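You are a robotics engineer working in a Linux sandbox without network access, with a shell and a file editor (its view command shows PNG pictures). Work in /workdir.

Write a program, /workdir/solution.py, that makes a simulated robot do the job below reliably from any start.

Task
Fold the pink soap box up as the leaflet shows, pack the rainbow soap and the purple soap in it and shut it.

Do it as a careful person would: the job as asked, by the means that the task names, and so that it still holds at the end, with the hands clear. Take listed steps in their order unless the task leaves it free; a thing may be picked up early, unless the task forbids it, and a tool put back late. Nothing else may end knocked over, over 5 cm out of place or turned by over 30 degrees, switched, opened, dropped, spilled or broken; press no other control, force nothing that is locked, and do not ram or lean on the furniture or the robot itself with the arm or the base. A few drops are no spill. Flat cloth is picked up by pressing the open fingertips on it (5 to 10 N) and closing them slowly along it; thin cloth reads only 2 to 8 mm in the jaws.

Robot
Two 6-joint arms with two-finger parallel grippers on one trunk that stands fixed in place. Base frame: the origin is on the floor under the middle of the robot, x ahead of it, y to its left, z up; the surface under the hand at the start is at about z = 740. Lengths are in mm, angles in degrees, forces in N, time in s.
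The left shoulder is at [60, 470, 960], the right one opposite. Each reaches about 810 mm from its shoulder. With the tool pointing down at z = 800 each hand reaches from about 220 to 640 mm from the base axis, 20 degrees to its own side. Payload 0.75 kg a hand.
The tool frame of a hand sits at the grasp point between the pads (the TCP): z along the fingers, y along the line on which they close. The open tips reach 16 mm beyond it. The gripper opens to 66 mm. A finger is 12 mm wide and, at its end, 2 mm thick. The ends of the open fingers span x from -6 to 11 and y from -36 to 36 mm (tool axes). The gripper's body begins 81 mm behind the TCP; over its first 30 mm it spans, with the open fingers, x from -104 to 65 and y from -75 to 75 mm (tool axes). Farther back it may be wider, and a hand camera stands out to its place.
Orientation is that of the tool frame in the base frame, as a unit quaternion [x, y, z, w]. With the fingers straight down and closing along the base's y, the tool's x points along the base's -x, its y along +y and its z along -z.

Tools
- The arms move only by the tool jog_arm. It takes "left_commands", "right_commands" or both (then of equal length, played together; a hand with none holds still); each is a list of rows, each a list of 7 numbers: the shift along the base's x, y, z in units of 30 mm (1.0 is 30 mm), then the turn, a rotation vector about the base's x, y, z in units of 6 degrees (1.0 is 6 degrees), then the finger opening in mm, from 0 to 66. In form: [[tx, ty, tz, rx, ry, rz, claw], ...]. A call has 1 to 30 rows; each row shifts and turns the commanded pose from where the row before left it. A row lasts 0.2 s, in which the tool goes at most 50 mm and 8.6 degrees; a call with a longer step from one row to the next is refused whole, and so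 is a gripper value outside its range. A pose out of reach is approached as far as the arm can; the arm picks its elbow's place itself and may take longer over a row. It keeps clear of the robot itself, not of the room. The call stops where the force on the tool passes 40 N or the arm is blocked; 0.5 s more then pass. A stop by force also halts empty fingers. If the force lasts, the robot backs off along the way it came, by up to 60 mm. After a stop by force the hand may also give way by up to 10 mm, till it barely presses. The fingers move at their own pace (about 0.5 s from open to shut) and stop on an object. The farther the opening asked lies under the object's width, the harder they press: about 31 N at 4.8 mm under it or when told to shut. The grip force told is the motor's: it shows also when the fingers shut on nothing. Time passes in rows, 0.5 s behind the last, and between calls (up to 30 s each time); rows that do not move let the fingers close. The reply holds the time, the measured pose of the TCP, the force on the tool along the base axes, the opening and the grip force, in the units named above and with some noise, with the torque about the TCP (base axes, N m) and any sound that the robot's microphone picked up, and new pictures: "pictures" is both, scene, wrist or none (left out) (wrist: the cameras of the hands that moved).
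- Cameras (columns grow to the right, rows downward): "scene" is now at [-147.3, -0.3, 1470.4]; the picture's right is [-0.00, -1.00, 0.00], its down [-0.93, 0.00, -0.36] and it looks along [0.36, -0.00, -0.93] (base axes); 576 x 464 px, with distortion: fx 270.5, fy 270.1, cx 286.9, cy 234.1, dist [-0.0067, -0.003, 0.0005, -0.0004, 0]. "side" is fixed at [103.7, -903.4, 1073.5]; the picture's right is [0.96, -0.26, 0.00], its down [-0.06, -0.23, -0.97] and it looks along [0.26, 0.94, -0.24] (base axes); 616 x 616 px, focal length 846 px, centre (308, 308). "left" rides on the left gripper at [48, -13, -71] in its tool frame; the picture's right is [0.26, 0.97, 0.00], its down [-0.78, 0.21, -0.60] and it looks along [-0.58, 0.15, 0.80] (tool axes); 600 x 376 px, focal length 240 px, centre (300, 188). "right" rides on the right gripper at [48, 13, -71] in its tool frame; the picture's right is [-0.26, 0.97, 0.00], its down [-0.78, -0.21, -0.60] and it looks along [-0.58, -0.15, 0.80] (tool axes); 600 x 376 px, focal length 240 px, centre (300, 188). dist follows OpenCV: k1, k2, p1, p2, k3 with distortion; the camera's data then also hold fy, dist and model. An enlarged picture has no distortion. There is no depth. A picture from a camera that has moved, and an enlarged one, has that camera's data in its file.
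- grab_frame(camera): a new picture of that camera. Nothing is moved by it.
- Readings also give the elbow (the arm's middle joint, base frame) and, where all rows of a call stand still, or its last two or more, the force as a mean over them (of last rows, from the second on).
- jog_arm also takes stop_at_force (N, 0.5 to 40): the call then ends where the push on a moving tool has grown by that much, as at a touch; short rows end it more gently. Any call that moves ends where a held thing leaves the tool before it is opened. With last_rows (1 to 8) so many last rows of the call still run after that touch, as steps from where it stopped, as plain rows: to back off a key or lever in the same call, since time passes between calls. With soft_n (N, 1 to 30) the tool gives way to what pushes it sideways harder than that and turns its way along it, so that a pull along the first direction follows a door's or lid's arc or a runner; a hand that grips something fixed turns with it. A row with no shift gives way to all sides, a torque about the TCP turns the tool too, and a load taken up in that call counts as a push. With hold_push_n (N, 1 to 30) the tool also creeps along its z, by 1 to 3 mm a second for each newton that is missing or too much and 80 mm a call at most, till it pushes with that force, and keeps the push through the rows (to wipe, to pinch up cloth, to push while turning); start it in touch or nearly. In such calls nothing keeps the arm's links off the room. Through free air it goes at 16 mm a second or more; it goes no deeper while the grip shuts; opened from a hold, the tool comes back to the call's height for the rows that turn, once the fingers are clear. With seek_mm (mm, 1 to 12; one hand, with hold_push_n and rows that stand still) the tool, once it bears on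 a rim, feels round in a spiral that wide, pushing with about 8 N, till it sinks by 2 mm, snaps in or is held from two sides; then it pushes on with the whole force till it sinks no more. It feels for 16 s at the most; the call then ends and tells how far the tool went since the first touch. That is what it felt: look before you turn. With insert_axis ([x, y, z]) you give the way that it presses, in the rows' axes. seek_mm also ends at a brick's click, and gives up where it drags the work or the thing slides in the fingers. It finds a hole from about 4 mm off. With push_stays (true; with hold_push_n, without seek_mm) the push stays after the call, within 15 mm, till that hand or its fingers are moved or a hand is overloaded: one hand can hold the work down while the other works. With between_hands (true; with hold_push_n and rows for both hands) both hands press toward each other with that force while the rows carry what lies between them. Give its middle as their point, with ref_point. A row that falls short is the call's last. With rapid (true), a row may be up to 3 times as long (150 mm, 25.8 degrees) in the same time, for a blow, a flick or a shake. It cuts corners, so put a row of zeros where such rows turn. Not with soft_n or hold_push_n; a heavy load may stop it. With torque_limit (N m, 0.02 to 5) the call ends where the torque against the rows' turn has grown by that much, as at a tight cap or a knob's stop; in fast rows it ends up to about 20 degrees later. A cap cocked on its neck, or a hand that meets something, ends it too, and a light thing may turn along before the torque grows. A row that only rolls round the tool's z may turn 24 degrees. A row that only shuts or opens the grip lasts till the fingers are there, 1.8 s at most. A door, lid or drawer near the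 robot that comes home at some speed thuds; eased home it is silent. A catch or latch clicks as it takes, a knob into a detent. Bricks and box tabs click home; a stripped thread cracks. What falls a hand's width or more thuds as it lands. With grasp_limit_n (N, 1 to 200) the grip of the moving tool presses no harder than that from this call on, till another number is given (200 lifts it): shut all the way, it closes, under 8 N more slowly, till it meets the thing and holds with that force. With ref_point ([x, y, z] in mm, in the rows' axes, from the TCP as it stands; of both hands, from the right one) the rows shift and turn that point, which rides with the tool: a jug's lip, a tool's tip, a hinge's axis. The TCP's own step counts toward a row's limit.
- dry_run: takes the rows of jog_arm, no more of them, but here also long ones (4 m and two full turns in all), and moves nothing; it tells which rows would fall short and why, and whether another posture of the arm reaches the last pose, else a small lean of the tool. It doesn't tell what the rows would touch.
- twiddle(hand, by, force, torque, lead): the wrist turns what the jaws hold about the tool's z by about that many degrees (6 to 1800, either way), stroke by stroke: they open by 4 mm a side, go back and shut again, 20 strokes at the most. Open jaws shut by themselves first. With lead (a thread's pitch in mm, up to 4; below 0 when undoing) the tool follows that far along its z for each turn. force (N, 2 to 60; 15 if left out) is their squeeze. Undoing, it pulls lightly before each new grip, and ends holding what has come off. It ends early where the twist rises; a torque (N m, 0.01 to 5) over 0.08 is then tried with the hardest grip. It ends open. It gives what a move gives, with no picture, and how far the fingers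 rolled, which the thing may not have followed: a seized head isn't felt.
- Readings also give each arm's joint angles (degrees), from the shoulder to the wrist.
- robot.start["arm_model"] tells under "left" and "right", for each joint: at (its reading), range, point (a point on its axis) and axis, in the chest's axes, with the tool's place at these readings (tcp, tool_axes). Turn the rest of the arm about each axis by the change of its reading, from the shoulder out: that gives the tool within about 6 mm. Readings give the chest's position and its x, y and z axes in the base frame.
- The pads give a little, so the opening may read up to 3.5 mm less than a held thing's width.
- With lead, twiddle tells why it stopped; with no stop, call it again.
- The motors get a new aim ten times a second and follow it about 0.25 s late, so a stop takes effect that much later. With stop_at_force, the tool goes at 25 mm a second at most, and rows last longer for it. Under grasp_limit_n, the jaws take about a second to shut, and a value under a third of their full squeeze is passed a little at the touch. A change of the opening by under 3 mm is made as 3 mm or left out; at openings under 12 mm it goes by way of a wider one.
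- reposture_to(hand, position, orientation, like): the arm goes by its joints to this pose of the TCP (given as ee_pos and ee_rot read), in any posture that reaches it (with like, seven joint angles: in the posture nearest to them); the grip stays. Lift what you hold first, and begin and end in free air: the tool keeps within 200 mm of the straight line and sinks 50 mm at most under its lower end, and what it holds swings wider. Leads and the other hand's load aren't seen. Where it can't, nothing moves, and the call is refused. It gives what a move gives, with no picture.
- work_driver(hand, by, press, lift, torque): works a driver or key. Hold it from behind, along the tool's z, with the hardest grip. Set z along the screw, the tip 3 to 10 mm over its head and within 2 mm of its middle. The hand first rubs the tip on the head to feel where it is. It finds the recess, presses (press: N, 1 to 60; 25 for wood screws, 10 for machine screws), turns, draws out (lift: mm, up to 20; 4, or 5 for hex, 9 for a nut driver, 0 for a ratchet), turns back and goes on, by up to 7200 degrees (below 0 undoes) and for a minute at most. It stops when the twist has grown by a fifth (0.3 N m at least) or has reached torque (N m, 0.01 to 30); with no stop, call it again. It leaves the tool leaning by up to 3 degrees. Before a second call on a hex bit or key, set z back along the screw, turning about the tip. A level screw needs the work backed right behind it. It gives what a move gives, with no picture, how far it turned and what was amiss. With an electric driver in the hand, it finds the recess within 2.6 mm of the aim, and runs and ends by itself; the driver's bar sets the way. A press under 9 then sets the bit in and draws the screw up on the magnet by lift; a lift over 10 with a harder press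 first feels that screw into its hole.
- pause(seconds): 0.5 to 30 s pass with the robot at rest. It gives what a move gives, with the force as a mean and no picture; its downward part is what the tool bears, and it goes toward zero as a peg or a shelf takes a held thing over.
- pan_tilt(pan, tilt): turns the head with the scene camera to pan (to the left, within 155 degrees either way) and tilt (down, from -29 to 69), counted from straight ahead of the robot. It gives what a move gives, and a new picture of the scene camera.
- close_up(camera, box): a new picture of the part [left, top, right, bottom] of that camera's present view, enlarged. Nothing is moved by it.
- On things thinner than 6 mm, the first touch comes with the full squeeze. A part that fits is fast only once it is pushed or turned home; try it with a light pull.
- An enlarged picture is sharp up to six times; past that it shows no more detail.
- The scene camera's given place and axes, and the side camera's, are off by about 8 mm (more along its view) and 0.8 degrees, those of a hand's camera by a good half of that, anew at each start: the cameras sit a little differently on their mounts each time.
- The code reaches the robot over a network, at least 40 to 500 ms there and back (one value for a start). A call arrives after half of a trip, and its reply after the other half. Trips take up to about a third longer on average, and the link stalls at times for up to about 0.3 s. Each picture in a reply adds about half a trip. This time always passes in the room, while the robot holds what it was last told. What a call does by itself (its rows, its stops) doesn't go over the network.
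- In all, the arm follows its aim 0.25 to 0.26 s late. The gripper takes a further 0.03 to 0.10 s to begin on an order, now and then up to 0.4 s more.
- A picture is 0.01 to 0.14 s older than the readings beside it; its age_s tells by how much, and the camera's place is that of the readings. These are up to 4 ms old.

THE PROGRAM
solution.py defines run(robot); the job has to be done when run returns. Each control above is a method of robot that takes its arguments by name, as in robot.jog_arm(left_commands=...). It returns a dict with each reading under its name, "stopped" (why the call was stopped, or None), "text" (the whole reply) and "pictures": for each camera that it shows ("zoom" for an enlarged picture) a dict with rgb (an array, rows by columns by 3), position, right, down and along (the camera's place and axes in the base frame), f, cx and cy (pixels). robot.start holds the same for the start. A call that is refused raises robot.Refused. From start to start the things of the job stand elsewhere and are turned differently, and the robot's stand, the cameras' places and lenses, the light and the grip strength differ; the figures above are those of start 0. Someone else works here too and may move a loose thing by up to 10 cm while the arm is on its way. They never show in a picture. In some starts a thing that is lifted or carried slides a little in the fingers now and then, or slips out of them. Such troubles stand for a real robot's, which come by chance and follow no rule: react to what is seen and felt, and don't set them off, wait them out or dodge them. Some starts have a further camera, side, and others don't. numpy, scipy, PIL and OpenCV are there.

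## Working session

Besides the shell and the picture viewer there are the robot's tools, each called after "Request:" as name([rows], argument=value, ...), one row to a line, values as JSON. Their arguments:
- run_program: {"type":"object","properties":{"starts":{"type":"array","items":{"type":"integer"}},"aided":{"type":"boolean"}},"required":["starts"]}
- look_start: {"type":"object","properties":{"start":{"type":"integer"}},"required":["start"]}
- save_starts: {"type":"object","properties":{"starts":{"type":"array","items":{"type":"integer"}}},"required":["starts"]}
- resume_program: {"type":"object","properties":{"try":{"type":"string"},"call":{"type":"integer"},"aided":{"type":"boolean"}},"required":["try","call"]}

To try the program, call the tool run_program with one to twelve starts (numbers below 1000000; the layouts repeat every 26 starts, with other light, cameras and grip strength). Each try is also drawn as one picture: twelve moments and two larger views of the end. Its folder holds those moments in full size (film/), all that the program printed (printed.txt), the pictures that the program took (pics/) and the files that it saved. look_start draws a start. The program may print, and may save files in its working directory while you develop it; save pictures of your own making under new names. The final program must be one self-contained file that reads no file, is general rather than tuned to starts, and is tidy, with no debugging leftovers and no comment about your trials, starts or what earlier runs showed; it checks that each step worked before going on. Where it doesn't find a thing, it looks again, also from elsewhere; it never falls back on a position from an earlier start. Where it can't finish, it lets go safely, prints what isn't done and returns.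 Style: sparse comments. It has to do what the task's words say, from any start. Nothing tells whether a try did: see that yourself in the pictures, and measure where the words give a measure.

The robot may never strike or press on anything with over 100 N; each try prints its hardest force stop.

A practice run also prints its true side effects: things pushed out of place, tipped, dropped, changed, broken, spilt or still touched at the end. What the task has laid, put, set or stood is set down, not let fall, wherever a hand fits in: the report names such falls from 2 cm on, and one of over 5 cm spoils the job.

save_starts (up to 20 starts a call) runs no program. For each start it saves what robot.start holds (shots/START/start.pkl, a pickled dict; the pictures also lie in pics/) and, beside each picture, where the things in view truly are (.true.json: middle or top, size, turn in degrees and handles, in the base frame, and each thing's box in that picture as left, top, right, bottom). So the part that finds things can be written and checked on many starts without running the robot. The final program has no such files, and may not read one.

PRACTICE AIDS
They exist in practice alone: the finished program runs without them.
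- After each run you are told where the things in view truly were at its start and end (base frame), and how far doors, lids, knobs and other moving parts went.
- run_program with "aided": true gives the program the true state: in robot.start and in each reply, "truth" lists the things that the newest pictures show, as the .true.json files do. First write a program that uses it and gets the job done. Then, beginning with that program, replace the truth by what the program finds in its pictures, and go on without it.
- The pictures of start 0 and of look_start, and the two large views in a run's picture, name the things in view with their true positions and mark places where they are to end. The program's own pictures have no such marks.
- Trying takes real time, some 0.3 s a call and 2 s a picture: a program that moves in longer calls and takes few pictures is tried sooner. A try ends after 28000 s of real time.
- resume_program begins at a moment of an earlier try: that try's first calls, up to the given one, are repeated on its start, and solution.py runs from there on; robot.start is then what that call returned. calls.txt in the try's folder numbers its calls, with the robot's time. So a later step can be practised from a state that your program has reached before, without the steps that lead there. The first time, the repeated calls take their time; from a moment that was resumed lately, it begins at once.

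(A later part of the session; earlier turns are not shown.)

```bash
cd /workdir && sed -n 1,430p src/f_job.py
```

```text
ROLLS = (90, -90)
SOAP_PLACES = {"rainbow soap": -35, "purple soap": 35}
SOAP_GRIPS = list(product((0, 14, 27), (0, 180)))
# Front wall: ways of one finger (outward, up, lean) that bend its top up and swing it over, then of both fingers round it.
BEND = [(56, 31, 12), (48, 35, 12), (39, 36, 12), (30, 35, 12), (22, 32, 12)]
SWING = [(16, 41, 12), (5, 47, 14), (-8, 49, 16), (-17, 48, 16), (-23, 45, 16)]
ROLL_IN = [((60, 62), (32, 80)), ((57, 37), (29, 57)), ((42, 36), (14, 57)), ((28, 34), (0, 57)), ((17, 32), (-11, 56)),
           ((7, 30), (-20, 53)), ((4, 26), (-24, 46)), ((3, 23), (-24, 38)), ((3, 20), (-23, 30)), ((2, 17), (-21, 23)),
           ((2, 12), (-20, 16)), ((2, 9), (-19, 11))]
# Lid flap: outer finger, inner finger, force.
LEVER = [(38, 3, -18, 28, 0, 0), (14, 3, -42, 28, -3, 0), (14, 7, -42, 18, -8, -1), (15, 12, -40, 8, -8, -5),
         (13, 14, -38, 3, -8, -14), (6, 18, -38, 3, -6, -18)]
# Lid: back wall's angle, lid's angle, how far below its edge the fingers bear, their lean.
LIFT_LID = [(4, 5, 10, 36), (14, 10, 12, 38), (30, 14, 15, 38), (50, 16, 22, 40), (70, 16, 28, 40), (88, 18, 32, 40), (88, 28, 34, 40)]
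TIP_LID = [(88, 28, 34, 40), (88, 45, 36, 42), (88, 56, 38, 45), (88, 65, 38, 45)]
LID_IN, LID_SHUT = (88, 79, 38, 45), (89, 91, 38, 45)
# Tucking: places (y, z) and force of the fingers that push the flap in.
TUCK = [(-57, 61, 1), (-52, 57, 4), (-47, 54, 6), (-43, 52, 6), (-39, 51, 6)]


def ear_grip(name, angle, flip, rise=0):
    panel = PANELS[name]
    up, out = PANELS[panel.parent].out, panel.out
    axes = turn(cross(out, up), 15) @ np.c_[-flip * out, flip * cross(up, out), -up]
    return panel_frames(ORIGIN, {name: angle, panel.parent: 83})[name] * Pose(panel.crease + 33 * out + (2.5 + rise) * up, axes)


def soap_grip(lean, roll):
    return Pose((0, 0, -12), aim(0, lean, roll))


def soap_place(x, yaw):
    return Pose((x, 5, CARD + SOAP[2]), turn(UP, yaw))


def behind_lid(box):
    return Crease(box, "back wall", 180, 0, lean=36)


def on_lid(box, wall, lid, below, lean):
    """Where the hand bears on the lid from behind, and the direction into the lid."""
    crease, both = behind_lid(box), wall + lid
    along, outside = vec(cosd(both), sind(both)), vec(sind(both), -cosd(both))
    edge = vec(0, CARD / 2) + 36.1 * vec(cosd(wall), sind(wall)) + 94 * along + CARD / 2 * outside
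    across, flank = vec(cosd(lean), -sind(lean)), vec(sind(lean - 22), cosd(lean - 22))
    end = edge - below * flank + 5 * across if flank @ outside < 0 else edge - below * along + 5 * across * np.sign(across @ outside)
    return crease.pose(*end, lean), crease.vector(*-outside)


ON_SOAPS = Pose((0, -8, CARD + SOAP[2] + 2.5), aim(90, 32, 180))


def at_front(y, z, roll):
    return Pose((0, y, z), aim(90, 28, roll))


class Job:
    def __init__(self, robot):
        self.robot, self.rig = robot, Rig(robot)
        self.planner = Planner(self.rig)
        self.box, self.angles, self.soaps, self.packed = flat_pose(350, 100, 0), {}, {}, set()
        self.scene_error, self.done, self.states = np.zeros(3), [], [{}]
        self.held_at = self.in_hand = None

    # Looking

    def survey(self):
        """Finds the box from the head, in whichever of its possible states explains the picture best, and the soaps."""
        view, fits = self.rig.overview(), []
        view.pose.p -= self.scene_error
        for state in self.states:
            angles = {**self.angles, **state}
            if rough := find_box(view, angles, self.box, 60 if self.angles else 180):
                box, bent, _, _ = fit_box(view, rough, angles, vec(10, 10, 1, 0.1, 0.1, 5), state, (8, 5, 3))
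                fits.append((explained(view, box, bent), box, {name: max(0, bent[name]) for name in state}))
        if not fits:
            raise Failed("the box isn't seen")
        if len(fits) > 1: LOG("states", [(f[0], *f[2].values()) for f in fits])  #DEV
        _, box, state = max(fits, key=lambda fit: fit[0])
        self.box = flat_pose(*box.p[:2], box.yaw)
        self.angles.update(state)
        seen = {name: soap for name in SOAP_PLACES if (soap := find_soap(view, name, Pose((400, -50, TABLE + 27)), 450))}
        self.soaps.update(seen)
        self.packed = (self.packed - set(seen)) | {name for name in seen if self.lies_right(seen[name])}
        on_table = self.rig.room.on_table if self.done else self.box(card_points({}))
        self.rig.room = Room(view, self.box, self.angles, seen.values(), on_table)
        TRUTH("survey", None, self.box)  #DEV

    def prepare(self):
        self.scene_error = np.zeros(3)
        self.survey()
        before = self.box
        calibrated = calibrate(self.rig, before)
        self.scene_error = before.p - calibrated.p
        self.survey()
        if np.abs(calibrated.to(self.box) * (1, 1, 1, 0, 0, 100)).max() > 6:
            raise Failed("the blank moved while it was measured")
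        self.box = calibrated

    def sight(self, arm, expected):
        view = self.rig.look(arm)
        if self.in_hand:
            view.hide_soap(arm.pose * self.in_hand)
        found = track_box(view, self.box, {**self.angles, **expected}, expected)
        box, angles = found or (self.box, {**self.angles, **expected}); LOG("locate", arm.name, FITS[-2:], self.box.to(box)[:3], {n: angles[n] for n in expected}); TRUTH("", None, box); KEEP(view, box, angles)  #DEV
        return found and (flat_pose(*found[0].p[:2], found[0].yaw), {name: max(0, found[1][name]) for name in expected})

    def locate(self, arm, **expected):
        """Corrects the box's pose by the hand's camera, and measures the creases that are named with a guess."""
        found, here = self.sight(arm, expected), arm.target
        if found is None:
            self.rig.move(arm, here.shifted(0, 0, 55))
            found = self.sight(arm, expected)
            self.rig.move(arm, here)
        if found is None:
            raise Failed("the box isn't where it was expected")
        self.box, angles = found
        self.angles.update(angles)

    # Holding and moving the box

    def hold(self, arm, hold):
        if self.held_at is None:
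            self.rig.travel(arm, self.box * hold.shifted(0, 0, 70), claw=40)
            seen, before = self.sight(arm, {}), self.box
            if not seen or np.linalg.norm(seen[0].p - before.p) > 14:
                self.locate(self.rig.other(arm))
                if np.linalg.norm(self.box.p - before.p) > 10:
                    raise Failed("the box has moved")
                seen = [self.box]
            pose = seen[0] * hold
        elif np.allclose(self.held_at.p, hold.p):
            return
        else:
            pose = arm.target.shifted(self.box.R @ (hold.p - self.held_at.p))
            self.let_go(arm, 20)
        self.rig.move(arm, pose.shifted(0, 0, 15), speed=15, claw=0, free=True)
        self.held_at = hold
        self.rig.press(arm, pose, 31)

    def let_go(self, arm, rise=70):
        pose, self.held_at = arm.target, None
        self.rig.send({arm: arm.stay(3, load=NO_FORCE) + arm.rows([pose.shifted(0, 0, 8), pose.shifted(0, 0, rise)], 20)})

    def set_to(self, arm, hover, opening, hold, *creases):
        """Brings the worker over its work and the helper down on the box. Measures creases that were begun before."""
        self.rig.travel(arm, self.box * hover, claw=opening)
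        if self.held_at is None:
            self.locate(arm, **{name: self.angles[name] for name in creases if name in self.angles})
        self.hold(self.rig.other(arm), hold)
        self.locate(arm)

    def drag(self, handle, path):
        rig, arms = self.rig, handle.arms
        if len(arms) == 1:
            rig.park(rig.other(arms[0]))
        for arm, pose in zip(arms, handle.poses(self.box, 65)):
            rig.travel(arm, pose, claw=30)
        self.locate(arms[0])
        if np.linalg.norm(self.box.p - path[0].p) > 25:
            return
        rig.move_together(arms, [handle.poses(self.box, 10)], 15)
        rig.move_together(arms, [handle.poses(self.box)], 3, DRAG_FORCE)
        rig.move_together(arms, [handle.poses(box) for box in path[1:]], 10)
        LOG("dragged", [arm.pose.p - arm.target.p for arm in arms])  #DEV
        rig.move_together(arms, [handle.poses(path[-1], height) for height in (4, 65)], 15, NO_FORCE)
        self.survey()

    def carry(self, grip, path):
        rig, arm = self.rig, grip.arm
        rig.park(rig.other(arm))
        above = grip.pose.shifted(0, 0, 30) * Pose((0, 0, -35))
        rig.travel(arm, self.box * above, claw=30)
        self.locate(arm)
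        if np.linalg.norm(self.box.p - path[0].p) > 25:
            return
        start = self.box * grip.pose
        rig.send({arm: arm.rows([start * Pose((0, 0, -24))], 15) + arm.rows([start], 6) + arm.stay(4, claw=0)})
        LOG("carry", arm.width)  #DEV
        if arm.width < 0.9:
            raise Failed("the hand missed the wall")
        rig.move(arm, *[box * grip.pose for box in path[1:]], speed=12)
        self.box = path[-1]
        rig.send({arm: arm.stay(2, claw=30) + arm.rows([self.box * grip.pose * Pose((0, 0, -24)), self.box * above], 15)})
        self.locate(arm)

    # Folding

    def pry(self, arm, crease, push, radius, angle):
        """Lifts a flat panel by friction on its cut edge and keeps it up until the crease has taken a set."""
        rig, holder, length, low = self.rig, self.rig.other(arm), crease.length, 2 * sind(crease.lean)
        height, holding_down = radius * sind(angle), holder.load
        rig.move(arm, crease.pose(length + 5, 9), speed=12, claw=crease.opening, free=True)
        rig.move(arm, crease.pose(length + 3.5, low), speed=3, load=-4 * UP)
        rig.move(arm, crease.pose(length, low), speed=1.5, load=crease.vector(-4, -4))
        for share in (0.65, 1):
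            rig.send({arm: arm.stay(2, load=crease.vector(-share * push, -3)),
                      holder: holder.stay(2, load=crease.vector(0.5 * share * push, holder.load[2]))})
            rig.bear_down(holder, 31)
        LOG("pressed", crease.place(arm) - (length, 0)); TRUTH("", arm.name)  #DEV
        for z in np.arange(0.25, 2.3, 0.15) * height:
            a = np.degrees(np.arcsin(min(z, crease.place(arm)[1] + 5, height) / radius))
            force = crease.vector(-push * cosd(a) - 3 * sind(a), 3 * cosd(a) - push * sind(a))
            rig.move(arm, crease.pose(length - radius * (1 - cosd(a)), low + z), load=force)
            if crease.place(arm)[1] > 0.92 * height:
                break
        self.robot.pause(seconds=2)
        LOG("pried", crease.place(arm) - (length, 0), height); TRUTH("", arm.name)  #DEV
        rows = arm.rows([crease.pose(length + 2, 0.6 * height)], 3, load=NO_FORCE)
        rig.send({arm: rows + arm.rows([crease.pose(length + 9, 8)], 6), holder: holder.stay(3, load=holding_down)})

    def overfold(self, arm, crease, angle, seconds):
        """Gets under a panel that stands a little open, and folds it far over for a while."""
        rig, length, radius = self.rig, crease.length, 0.67 * crease.length
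        rig.move(arm, crease.pose(length + 8, 8), speed=12, claw=crease.opening)
        rig.move(arm, crease.pose(length + 4, 0), speed=6, load=-2 * UP)
        rows = []
        for a in np.r_[12:90:7, 90:angle:8, angle]:
            z = np.clip(length * sind(a) - 5 - 0.1 * a, 0, radius) if a < 90 else CARD / 2 * (1 - cosd(a)) + radius * sind(a)
            load = 4 * crease.vector(-sind(max(a, 90)), cosd(max(a, 90)))
            rows += arm.rows([crease.pose(crease.touching(a, z), z)], 6, load=load)
        rig.send({arm: rows})
        self.robot.pause(seconds=seconds)
        LOG("over", crease.place(arm) - (crease.touching(a, z), z)); TRUTH("", arm.name)  #DEV
        rig.move(arm, crease.pose(-0.3 * length, length), crease.pose(0, length + 20), crease.pose(-15, length + 35),
                 speed=10, load=NO_FORCE)

    def fold_part(self, name, opening, spots):
        ways = {}
        for roll in ROLLS:
            wide, crease = Crease(ORIGIN, name, roll, 40), Crease(ORIGIN, name, roll, opening)
            length = crease.length
            ways[roll] = [(wide.pose(length + 12, 60), 40, NO_FORCE), (wide.pose(length + 5, 0), 40, wide.vector(-15, 0)),
                          (wide.pose(length - 6, 20), 40, wide.vector(-15, -3)), (crease.pose(0, 22), opening, crease.vector(-10, 0)),
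                          (crease.pose(-17, 15), opening, NO_FORCE), (crease.pose(-15, length + 35), opening, NO_FORCE)]
        return Part(ways, spots)

    def fold_up(self, arm, name, roll, hold, opening, angle, seconds, enough):
        length = PANELS[name].length
        for attempt in range(4):
            self.set_to(arm, Crease(ORIGIN, name, roll, 40).pose(length + 12, 60), 40, hold, name)
            if self.angles.setdefault(name, 0) < 35:
                self.pry(arm, Crease(self.box, name, roll, 40), 16, length, 35 if length > 30 else 45)
            self.overfold(arm, Crease(self.box, name, roll, opening), angle + 3 * attempt, seconds)
            self.locate(arm, **{name: 0.58 * angle})
            if self.angles[name] >= enough - attempt:
                return
        raise Failed(f"the {name} doesn't stay up")

    def fold_ear(self, arm, name, flip):
        """Takes the ear by its faces and turns it about its crease, which also keeps the side upright."""
        rig = self.rig
        at = lambda angle, rise=0: self.box * ear_grip(name, angle, flip, rise)
        rig.travel(arm, at(self.angles.get(name, 0), 50), claw=26)
        self.locate(arm, **{name: self.angles[name]} if name in self.angles else {})
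        start = self.angles.setdefault(name, 0)
        rig.send({arm: arm.rows([at(start, 50), at(start, 25)], 15) + arm.rows([at(start)], 6) + arm.stay(4, claw=0)})
        LOG("ear", arm.width)  #DEV
        if arm.width < 0.9:
            raise Failed(f"the hand missed the {name}")
        rig.move(arm, *[at(angle) for angle in np.linspace(start, 146, 12)[1:]], speed=9)
        LOG("turned", arm.width); TRUTH("", arm.name)  #DEV
        if arm.width < 0.9:
            raise Slipped(f"the {name} slipped from the fingers")
        self.robot.pause(seconds=7)
        rows = arm.rows([at(angle) for angle in np.linspace(146, 90, 5)[1:]], 9) + arm.stay(2, claw=20)
        rig.send({arm: rows + arm.rows([at(90, 50)], 12)})
        self.angles[name] = 86

    def side_stage(self, hand):
        name, ears = f"{hand} side", [f"{hand} {end} ear" for end in ("front", "back")]
        spots = list(product(-PANELS[name].out[0] * vec(28, 18, 38), (0, -24, 24)))
        twists = [Part({flip: [(ear_grip(ear, angle, flip, rise), 26, NO_FORCE)
                               for angle, rise in ((0, 50), (0, 0), (35, 0), (70, 0), (110, 0), (146, 0), (90, 50))]
                        for flip in (1, -1)}, spots) for ear in ears]

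        def perform(arm, ways):
            if not any(ear in self.angles for ear in ears):
                self.fold_up(arm, name, *ways[0], 26, 137, 7, 76)
            for ear, (flip, hold) in zip(ears, ways[1:]):
                if self.angles.get(ear, 0) < 75:
                    self.hold(self.rig.other(arm), hold)
                    self.fold_ear(arm, ear, flip)

        return Stage(name, [self.fold_part(name, 26, spots), *twists], {name: 79, **dict.fromkeys(ears, 86)}, perform)

    def wing_stage(self, hand):
        name = f"{hand} lid wing"
        spots = list(product(-PANELS[name].out[0] * vec(30, 20, 40), (135, 108, 168)))

        def perform(arm, ways):
            self.fold_up(arm, name, *ways[0], 22, 166, 4, 87)

        return Stage(name, [self.fold_part(name, 22, spots)], {name: 96}, perform)

    def front_stage(self):
        front = lambda box, roll: Crease(box, "front wall", roll, 30, length=76.3)
        curls, rolls = {}, {}
        for roll in ROLLS:
            crease = front(ORIGIN, roll)
            curls[roll] = [(crease.pose(70, 70), 30, NO_FORCE), (crease.pose(85, 0), 30, crease.vector(-10, 0)),
                           *[(crease.pose(*place), 30, crease.vector(-8, 0)) for place in (BEND + SWING)[1::2]]]
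            rolls[roll] = [(*crease.straddle(*places), crease.vector(-6, 0)) for places in ROLL_IN[::2]]
        creases = "front wall", "wall top", "inner wall"
        states = [dict(zip(creases, angles)) for angles in ((0, 0, 0), (6, 50, 7), (52, 12, 3), (51, 52, 8), (53, 48, 55), (89, 80, 99))]
        result = {**states[-1], "left side": 88.5, "right side": 88.5}

        def perform(arm, ways):
            (first_roll, first_hold), (second_roll, second_hold) = ways
            self.set_to(arm, curls[first_roll][0][0], 30, first_hold, *creases)
            for _ in range(5):
                wall, top, inner = (self.angles.setdefault(name, 0) for name in creases)
                if wall > 80 and inner > 80:
                    return self.angles.update(result)
                if wall > 30 and top > 30:
                    self.ways = arm.name, ways; CHECK("curled", self)  #DEV
                    self.hold(self.rig.other(arm), second_hold)
                    self.roll_in(arm, front(self.box, second_roll))
                    self.angles.update(result)
                    self.locate(arm, **states[-1])
                else:
                    self.hold(self.rig.other(arm), first_hold)
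                    self.curl(arm, front(self.box, first_roll))
                    self.locate(arm, **states[3])
            raise Failed("the front wall doesn't stay")

        parts = Part(curls, product((0, -22, 22), (20, 30, 40))), Part(rolls, product((0, -22, 22), (68, 80)))
        return Stage("front wall", parts, result, perform, states)

    def curl(self, arm, crease):
        """Bends the front wall's top up while the wall still lies flat, then swings both over."""
        rig = self.rig
        if self.angles["front wall"] > 30:
            rig.move(arm, crease.pose(-10, 85), crease.pose(-5, 45), speed=12, claw=30)
            rig.move(arm, *[crease.pose(*place) for place in ((12, 36), (26, 20), (33, 4))], speed=5, load=-10 * UP)
            self.robot.pause(seconds=5)
            rig.move(arm, crease.pose(30, 60), crease.pose(88, 60), speed=12, load=NO_FORCE)
        if self.angles["wall top"] < 20:
            self.pry(arm, crease, 10, 48, 47)
        rig.move(arm, crease.pose(84, 8), speed=12, claw=30)
        rig.move(arm, crease.pose(79, 0), speed=6, load=-2 * UP)
        rows = []
        for a in (4, 8, 12, 18, 24, 30):
            z = max(76 * sind(a) - 5 - 0.15 * a, 0)
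            rows += arm.rows([crease.pose(crease.touching(a, z) - 1.5 - a / 30, z)], 5, load=crease.vector(-3, 1))
        rig.send({arm: rows})
        TRUTH("raised", arm.name)  #DEV
        for way in (BEND, SWING):
            for place in way:
                rig.servo(arm, crease.pose(*place), 14, tolerance=3, tries=2)
                LOG(place, crease.place(arm), rig.servoed); TRUTH("", arm.name)  #DEV
            self.robot.pause(seconds=3)
        rig.move(arm, crease.pose(-8, 60, 18), crease.pose(6, 80, 20), crease.pose(40, 88, 20), speed=10, load=NO_FORCE)

    def roll_in(self, arm, crease):
        """Takes the curled wall between the fingers, draws it down into the box and squeezes till the tabs click."""
        rig = self.rig
        pose, opening = crease.straddle(*ROLL_IN[0])
        rig.travel(arm, pose, claw=opening)
        for places in ROLL_IN[1:]:
            pose, opening = crease.straddle(*places)
            miss = rig.servo(arm, pose, 12, opening, 2, 3)
            LOG(places, crease.out @ (arm.pose.p - pose.p), arm.pose.p[2] - pose.p[2], arm.width - opening, rig.servoed); TRUTH("", arm.name)  #DEV
            if miss > 11:
                raise Failed("the front wall jams")
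        clicks = 0
        for middle, lean, opening in [(-9, 0, 24), (-7, 0, 0), (-5, 15, 0), (-4, 0, 0), (-5, 15, 0), (-4, -6, 0)] * 3:
            pose = Pose(crease.origin + crease.vector(middle, 9), crease.leaning(lean))
            with suppress(Slipped):
                clicks += rig.send({arm: arm.rows([pose], 3, opening, -14 * UP) + arm.stay(2)})["text"].count("click")
            LOG("rock", middle, lean, arm.pose.p[2] - TABLE, arm.width, clicks); TRUTH("", arm.name)  #DEV
            if clicks >= 2:
                break
        upright = Pose(crease.origin + crease.vector(-4, 9), crease.leaning(0))
        rig.send({arm: arm.rows([upright], 6, load=NO_FORCE) + arm.stay(3, claw=30) + arm.rows([upright.shifted(0, 0, 70)], 15)})
        if not clicks:
            raise Failed("the tabs didn't click")

    def flap_stage(self):
        lid = lambda box, roll: Crease(box, "back wall", roll, 40, length=156.6)
        flap = lambda box, roll: Crease(box, "lid flap", roll, 40)
        ways = {}
        for roll in ROLLS:
            crease = lid(ORIGIN, roll)
            ways[roll] = [(crease.pose(168, 70), 40, NO_FORCE), (crease.pose(165, 0), 40, crease.vector(-9, 0)),
                          (crease.pose(112, 96), 40, crease.vector(-8, -5)),
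                          *[(*flap(ORIGIN, roll).straddle(step[:2], step[2:4]), crease.vector(*step[4:])) for step in LEVER[1::2]]]

        def perform(arm, chosen):
            (roll, hold), = chosen
            self.set_to(arm, ways[roll][0][0], 40, hold, "lid flap")
            reach = 4.0
            for _ in range(4):
                if self.angles.setdefault("lid flap", 0) < 25:
                    self.pry(arm, lid(self.box, roll), 9, 125, 50)
                self.lever_flap(arm, flap(self.box, roll), reach)
                self.angles.update({"back wall": 6, "lid": 8})
                self.locate(arm, **{"lid flap": 58})
                if self.angles["lid flap"] > 54:
                    return
                reach -= min(5, (60 - self.angles["lid flap"]) / 2)
            raise Failed("the lid flap doesn't stay up")

        return Stage("lid flap", [Part(ways, product((0, -22, 22), (15, 5, 25)))], {"lid flap": 60}, perform)

    def lever_flap(self, arm, crease, reach):
        """One finger presses the lid down while the other bends the flap up behind it."""
        rig, again = self.rig, self.angles["lid flap"] >= 25
        steps = np.array([(26, 45, -36, 45, 0, 0), (24, 14, -38, 10, 0, 0), *LEVER[-2:]] if again else LEVER, float)
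        steps = np.r_[steps, [(reach, 20, -38, 3, -4, -18)]]
        pose, opening = crease.straddle(steps[0, :2], steps[0, 2:4])
        rig.move(arm, pose, speed=8, claw=opening)
        for a, b in zip(steps, steps[1:]):
            rows = []
            for step in np.linspace(a, b, int(np.abs(a - b)[:4].max() / 4) + 2)[1:]:
                pose, opening = crease.straddle(step[:2], step[2:4])
                rows += arm.rows([pose], 10, claw=opening, load=crease.vector(*step[4:]))
            with suppress(Slipped):
                rig.send({arm: rows})
            LOG("lever", b[:4], crease.out @ (arm.pose.p - pose.p), arm.pose.p[2] - pose.p[2], arm.width - opening); TRUTH("", arm.name)  #DEV
        self.robot.pause(seconds=4)
        rig.move(arm, arm.target.shifted(0, 0, 15), crease.pose(0, 70), speed=10, claw=40, load=NO_FORCE)

    # Packing and shutting

    def choose_grip(self, name):
        """The easiest arm and grip for a soap, with the hand's poses for taking and for laying it."""
        def effort(arm, pose):
```

```bash
cd /workdir && sed -n 430,660p src/f_job.py && cat src/g_run.py
```

```text
        def effort(arm, pose):
            return self.planner.effort(arm, pose.p[None] + 40 * UP, pose.R[None], 66, NO_FORCE, 1.3)[0][0]

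        options = []
        for arm, (lean, roll), half_turn, yaw in product(self.rig.arms, SOAP_GRIPS, (0, 180), (90, -90)):
            grip = Pose((0, 0, 0), turn(UP, half_turn)) * soap_grip(lean, roll)
            place = soap_place(SOAP_PLACES[name], yaw) * soap_grip(lean, roll)
            take, lay = self.soaps[name] * grip, self.box * place
            turning = np.linalg.norm(take.to(lay)[3:]) / 30
            options.append((effort(arm, take) + effort(arm, lay) + turning + lean / (500 if roll else 100), arm, grip, place))
        cost, *choice = min(options, key=lambda option: option[0])
        if not np.isfinite(cost):
            raise Failed(f"the {name} is out of reach")
        return choice

    def pack(self, name):
        rig = self.rig
        if name not in self.soaps:
            raise Failed(f"the {name} isn't seen")
        arm, grip, place = self.choose_grip(name)
        rig.park(rig.other(arm))
        for _ in range(3):
            rig.travel(arm, self.soaps[name] * grip.shifted(0, 0, 15) * Pose((0, 0, -60)), claw=66)
            before, found = self.soaps[name], find_soap(rig.look(arm), name, self.soaps[name], 110)
            if found is None:
                raise Failed(f"the {name} isn't where it was seen")
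            if abs(wrap(found.yaw - before.yaw)) > 90:
                found = found * Pose((0, 0, 0), turn(UP, 180))
            self.soaps[name] = found
            if np.linalg.norm(found.p - before.p) < 20:
                break
        SOAPLOG(name, found)  #DEV
        take = self.soaps[name] * grip
        rig.move(arm, take.shifted(0, 0, 25), speed=15, free=True)
        rig.send({arm: arm.rows([take], 5) + arm.stay(4, claw=0)})
        LOG("soap grip", arm.width)  #DEV
        if not 45 < arm.width < 54:
            raise Failed(f"the hand missed the {name}")
        self.in_hand = grip.inv()
        rig.move(arm, take.shifted(0, 0, 48), speed=15, free=True)
        try:
            self.bring(arm, place)
        except Slipped:
            raise
        except Failed:
            rig.move(arm, *arm.route(take.shifted(0, 0, 48), np.zeros(3)), speed=25)
            self.lay(arm, take)
            raise
        self.lay(arm, self.box * place)
        found = find_soap(rig.look(arm), name, self.box * place * grip.inv(), 30)
        SOAPLOG(name, found)  #DEV
        if not (found and self.lies_right(found)):
            raise Failed(f"the {name} doesn't lie right in the box")
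        self.packed.add(name)

    def bring(self, arm, place):
        """Carries the soap low to its place over the box, and looks whether the box is still there."""
        for _ in range(3):
            before = self.box
            self.rig.move(arm, *arm.route((before * place).shifted(0, 0, 48), np.zeros(3)), speed=25, free=True)
            if arm.width < 45:
                raise Slipped("the soap slipped")
            self.locate(arm)
            if np.linalg.norm(self.box.p - before.p) < 12:
                return
        raise Failed("the box keeps moving")

    def lay(self, arm, pose):
        self.rig.move(arm, pose.shifted(0, 0, 42), pose.shifted(0, 0, 8), speed=8)
        self.rig.move(arm, pose.shifted(0, 0, -3), speed=4, load=-3 * UP)
        clear = pose.shifted(0, 0, 25)
        self.rig.send({arm: arm.stay(2, claw=57, load=NO_FORCE) + arm.rows([clear, clear * Pose((0, 0, -50))], 10)})
        self.in_hand = None

    def lies_right(self, soap):
        corners = (self.box.inv() * soap)(list(product((-32, 32), (-25, 25), [0])))
        return (np.abs(corners[:, :2] - (0, 5)) < (73, 43)).all()

    def push_lid(self, arm, box, steps, force, forward=0):
        rows = []
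        for a, b in zip(steps, steps[1:]):
            for step in np.linspace(a, b, 4)[1:]:
                pose, inward = on_lid(box, *step)
                rows += arm.rows([pose], 6, load=force * inward - box.R[:, 1] * (3 if b[0] < 35 else forward))
        self.rig.send({arm: rows})
        LOG("lid", steps[-1], box.R.T @ (arm.pose.p - pose.p)); TRUTH("", arm.name)  #DEV

    def raise_lid(self, front, back, roll):
        """The back hand pushes the lid over, while the front hand holds the box down and then keeps it from sliding."""
        rig = self.rig
        rig.travel(front, self.box * ON_SOAPS.shifted(0, 0, 60), claw=60)
        self.locate(front)
        box = self.box
        rig.move(front, box * ON_SOAPS.shifted(0, 0, 15), free=True)
        rig.send({front: front.rows([box * ON_SOAPS], 4) + front.stay(4, load=-18 * UP)})
        self.locate(back)
        lid, crease = self.box, behind_lid(self.box)
        rig.move(back, crease.pose(165, 80), crease.pose(158, 14), free=True)
        rig.move(back, crease.pose(145, 5), crease.pose(131, 5), speed=4, load=crease.vector(-1, 0))
        self.push_lid(back, lid, LIFT_LID, 3)
        rig.send({front: front.stay(3, load=NO_FORCE) + front.rows([front.target.shifted(0, 0, 8), Pose(box((0, -60, 55)), front.target.R)], 8)})
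        self.box = box
        rig.move(front, box * at_front(-72, 50, roll), box * at_front(-68, 25, roll), speed=10, claw=0, free=True)
        rig.move(front, box * at_front(-55, 25, roll), speed=4)
        self.push_lid(back, lid, TIP_LID, 6)
        return lid

    def tuck(self, front, back, lid, roll):
        """The front hand bends the flap in past the wall, and the back hand lowers the lid."""
        rig, rearward = self.rig, self.box.R[:, 1]
        at = lambda y, z: self.box * at_front(y, z, roll)
        rig.move(front, at(-66, 28), speed=6)
        for further in (0, 4, 8):
            rig.move(front, at(-67, 66), speed=6, free=True)
            rig.move(front, at(-64, 62), speed=3, free=True)
            rig.send({front: sum((front.rows([at(y + further * (y > -42), z)], 3, load=push * rearward) for y, z, push in TUCK), [])})
            LOG("tuck0", self.box.inv()(front.pose.p), self.box.R.T @ front.force, lid.R.T @ (back.pose.p - back.target.p), lid.R.T @ back.force); TRUTH("", front.name)  #DEV
            rig.urge(front, rearward)
            LOG("tuck", self.box.inv()(front.pose.p), self.box.R.T @ front.force, lid.R.T @ (back.pose.p - back.target.p), lid.R.T @ back.force); TRUTH("", front.name)  #DEV
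            self.push_lid(back, lid, [TIP_LID[-1], LID_IN], 7)
            short = rig.urge(back, -UP, 3)
            LOG("sink", short, self.box.inv()(front.pose.p), self.box.R.T @ front.force, lid.R.T @ (back.pose.p - back.target.p), lid.R.T @ back.force); TRUTH("", front.name)  #DEV
            if short > 4:
                self.push_lid(back, lid, [LID_IN, TIP_LID[-1]], 4)
            rig.move(front, at(-50, 52), at(-66, 52), speed=5, load=NO_FORCE)
            LOG("off", self.box.inv()(front.pose.p), lid.R.T @ (back.pose.p - back.target.p), lid.R.T @ back.force); TRUTH("", front.name)  #DEV
            if short <= 4:
                return
        raise Failed("the flap doesn't go in")

    def shut(self, front, roll):
        rig, back = self.rig, self.rig.other(front)
        rig.travel(back, behind_lid(self.box).pose(100, 125), claw=40)
        if self.angles["back wall"] + self.angles["lid"] < 160:
            lid = self.raise_lid(front, back, roll)
            self.tuck(front, back, lid, roll)
        else:
            rig.travel(front, self.box * at_front(-90, 90, roll), claw=0)
            self.locate(back)
            lid = self.box
            rig.move(back, on_lid(lid, *LID_IN)[0].shifted(0, 0, 25), free=True)
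        rig.move(front, *[self.box * at_front(y, 25, roll) for y in (-68, -55)], speed=5)
        self.push_lid(back, lid, [LID_IN, LID_SHUT], 12, 2)
        short = rig.urge(back, -UP, 0)
        LOG("pressed", short, back.force); TRUTH("", front.name)  #DEV
        self.robot.pause(seconds=5)
        rig.move(front, self.box * at_front(-90, 40, roll), self.box * at_front(-110, 90, roll))
        rig.move(back, back.target.shifted(0, 0, 10), back.target.shifted(0, 0, 80), speed=8, load=NO_FORCE)
        if short > 5:
            raise Failed("the lid doesn't go down")

    def packing_stage(self):
        places = {(lean, roll, yaw): [(soap_place(x, yaw) * soap_grip(lean, roll), 57, NO_FORCE) for x in SOAP_PLACES.values()]
                  for (lean, roll), yaw in product(SOAP_GRIPS, (90, -90))}
        tucks = {roll: [(ON_SOAPS.shifted(0, 0, 60), 60, NO_FORCE), (ON_SOAPS, 60, -18 * UP), (at_front(-70, 25, roll), 0, NO_FORCE),
                        (at_front(-40, 45, roll), 0, vec(0, 10, 0))] for roll in ROLLS}
        pushes = [(behind_lid(ORIGIN).pose(*place), 40, NO_FORCE) for place in ((100, 125), (165, 80), (145, 5))]
        pushes += [(pose, 40, 8 * inward) for step in (*LIFT_LID[::2], TIP_LID[-1], LID_SHUT) for pose, inward in [on_lid(ORIGIN, *step)]]
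        nearer = "right" if sum(soap.p[1] - self.box.p[1] for soap in self.soaps.values()) <= 0 else "left"
        states = [{"back wall": wall, "lid": lid} for wall, lid in ((5, 10), (28, 14), (52, 20), (52, 42), (85, 84), (87, 96))]

        def perform(arm, ways):
            for name in sorted(set(SOAP_PLACES) - self.packed):
                self.rig.travel(arm, self.box * ON_SOAPS.shifted(0, 0, 60), claw=66)
                self.locate(arm)
                self.pack(name)
            CHECK("packed", self)  #DEV
            self.shut(arm, ways[1][0])
            self.robot.pause(seconds=5)
            self.survey()
            if self.angles["back wall"] + self.angles["lid"] < 172:
                raise Failed("the lid doesn't stay shut")

        return Stage("soaps and lid", [Part(places), Part(tucks), Part({0: pushes}, by_helper=True)], {}, perform, states, [nearer])

    # The whole

    def withdraw(self):
        """Lets go of whatever is held or pressed, and rises clear."""
        for arm in sorted(self.rig.arms, key=lambda arm: arm.load[2] < -10):
            arm.give_in()
            pose, opening = arm.pose, min(66, arm.width + 12) if arm.width > 0.9 else 0
            with suppress(Failed, self.robot.Refused):
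                rows = arm.stay(3, claw=opening)
                if pose.p[2] < TABLE + 90:
                    rows += arm.rows([pose * Pose((0, 0, -15)), (pose * Pose((0, 0, -40))).shifted(0, 0, 40)], 10)
                self.rig.send({arm: rows})
        self.held_at = self.in_hand = None

    def persist(self, action):
        for tries_left in range(3, -1, -1):
            try:
                if tries_left < 3:
                    self.survey()
                return action()
            except (Failed, self.robot.Refused) as trouble:
                LOG("TROUBLE", str(trouble)[:200]); TRUTH("", "left"); GIVE_UP()  #DEV
                self.withdraw()
                if not tries_left:
                    raise Failed(str(trouble)) from None

    def advance(self, stages):
        """Slides the box to where one of the stages is easy, and does that one."""
        for slides in range(8):
            stage, choice, slide = self.planner.plan(stages, self.box, self.angles, 0.05 * slides)
            if choice:
                worker = choice[0]
                helper = self.rig.other(worker)
                self.rig.park(helper)
                self.states = stage.states
                stage.perform(*choice)
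                self.states = [{}]
                self.rig.park(worker)
                if self.held_at:
                    self.let_go(helper)
                return stage
            LOG("slide", slide[0].label, [(*b.p[:2], b.yaw) for b in slide[1][::len(slide[1]) - 1]], len(slide[1]))  #DEV
            (self.carry if isinstance(slide[0], Grip) else self.drag)(*slide)
        raise Failed(f"the box can't be brought into place for the {stage.name}")

    def work(self):
        if not self.done:
            self.persist(self.prepare)
            self.done.append("measuring")
            CHECK("ready", self)  #DEV
        hands = "left", "right"
        for group in (lambda: map(self.side_stage, hands), lambda: [self.front_stage()], lambda: map(self.wing_stage, hands),
                      lambda: [self.flap_stage()], lambda: [self.packing_stage()]):
            while stages := [stage for stage in group() if stage.name not in self.done]:
                self.done.append(self.persist(lambda: self.advance(stages)).name)
                CHECK(self.done[-1].replace(" ", "_"), self)  #DEV


def run(robot):
    job = Job(robot)
    try:
        job.work()
    except Failed as trouble:
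        print(f"Not finished: {trouble}. Done so far: {', '.join(job.done) or 'nothing'}.")
    for arm in job.rig.arms:
        with suppress(Failed, robot.Refused):
            job.rig.park(arm)
```

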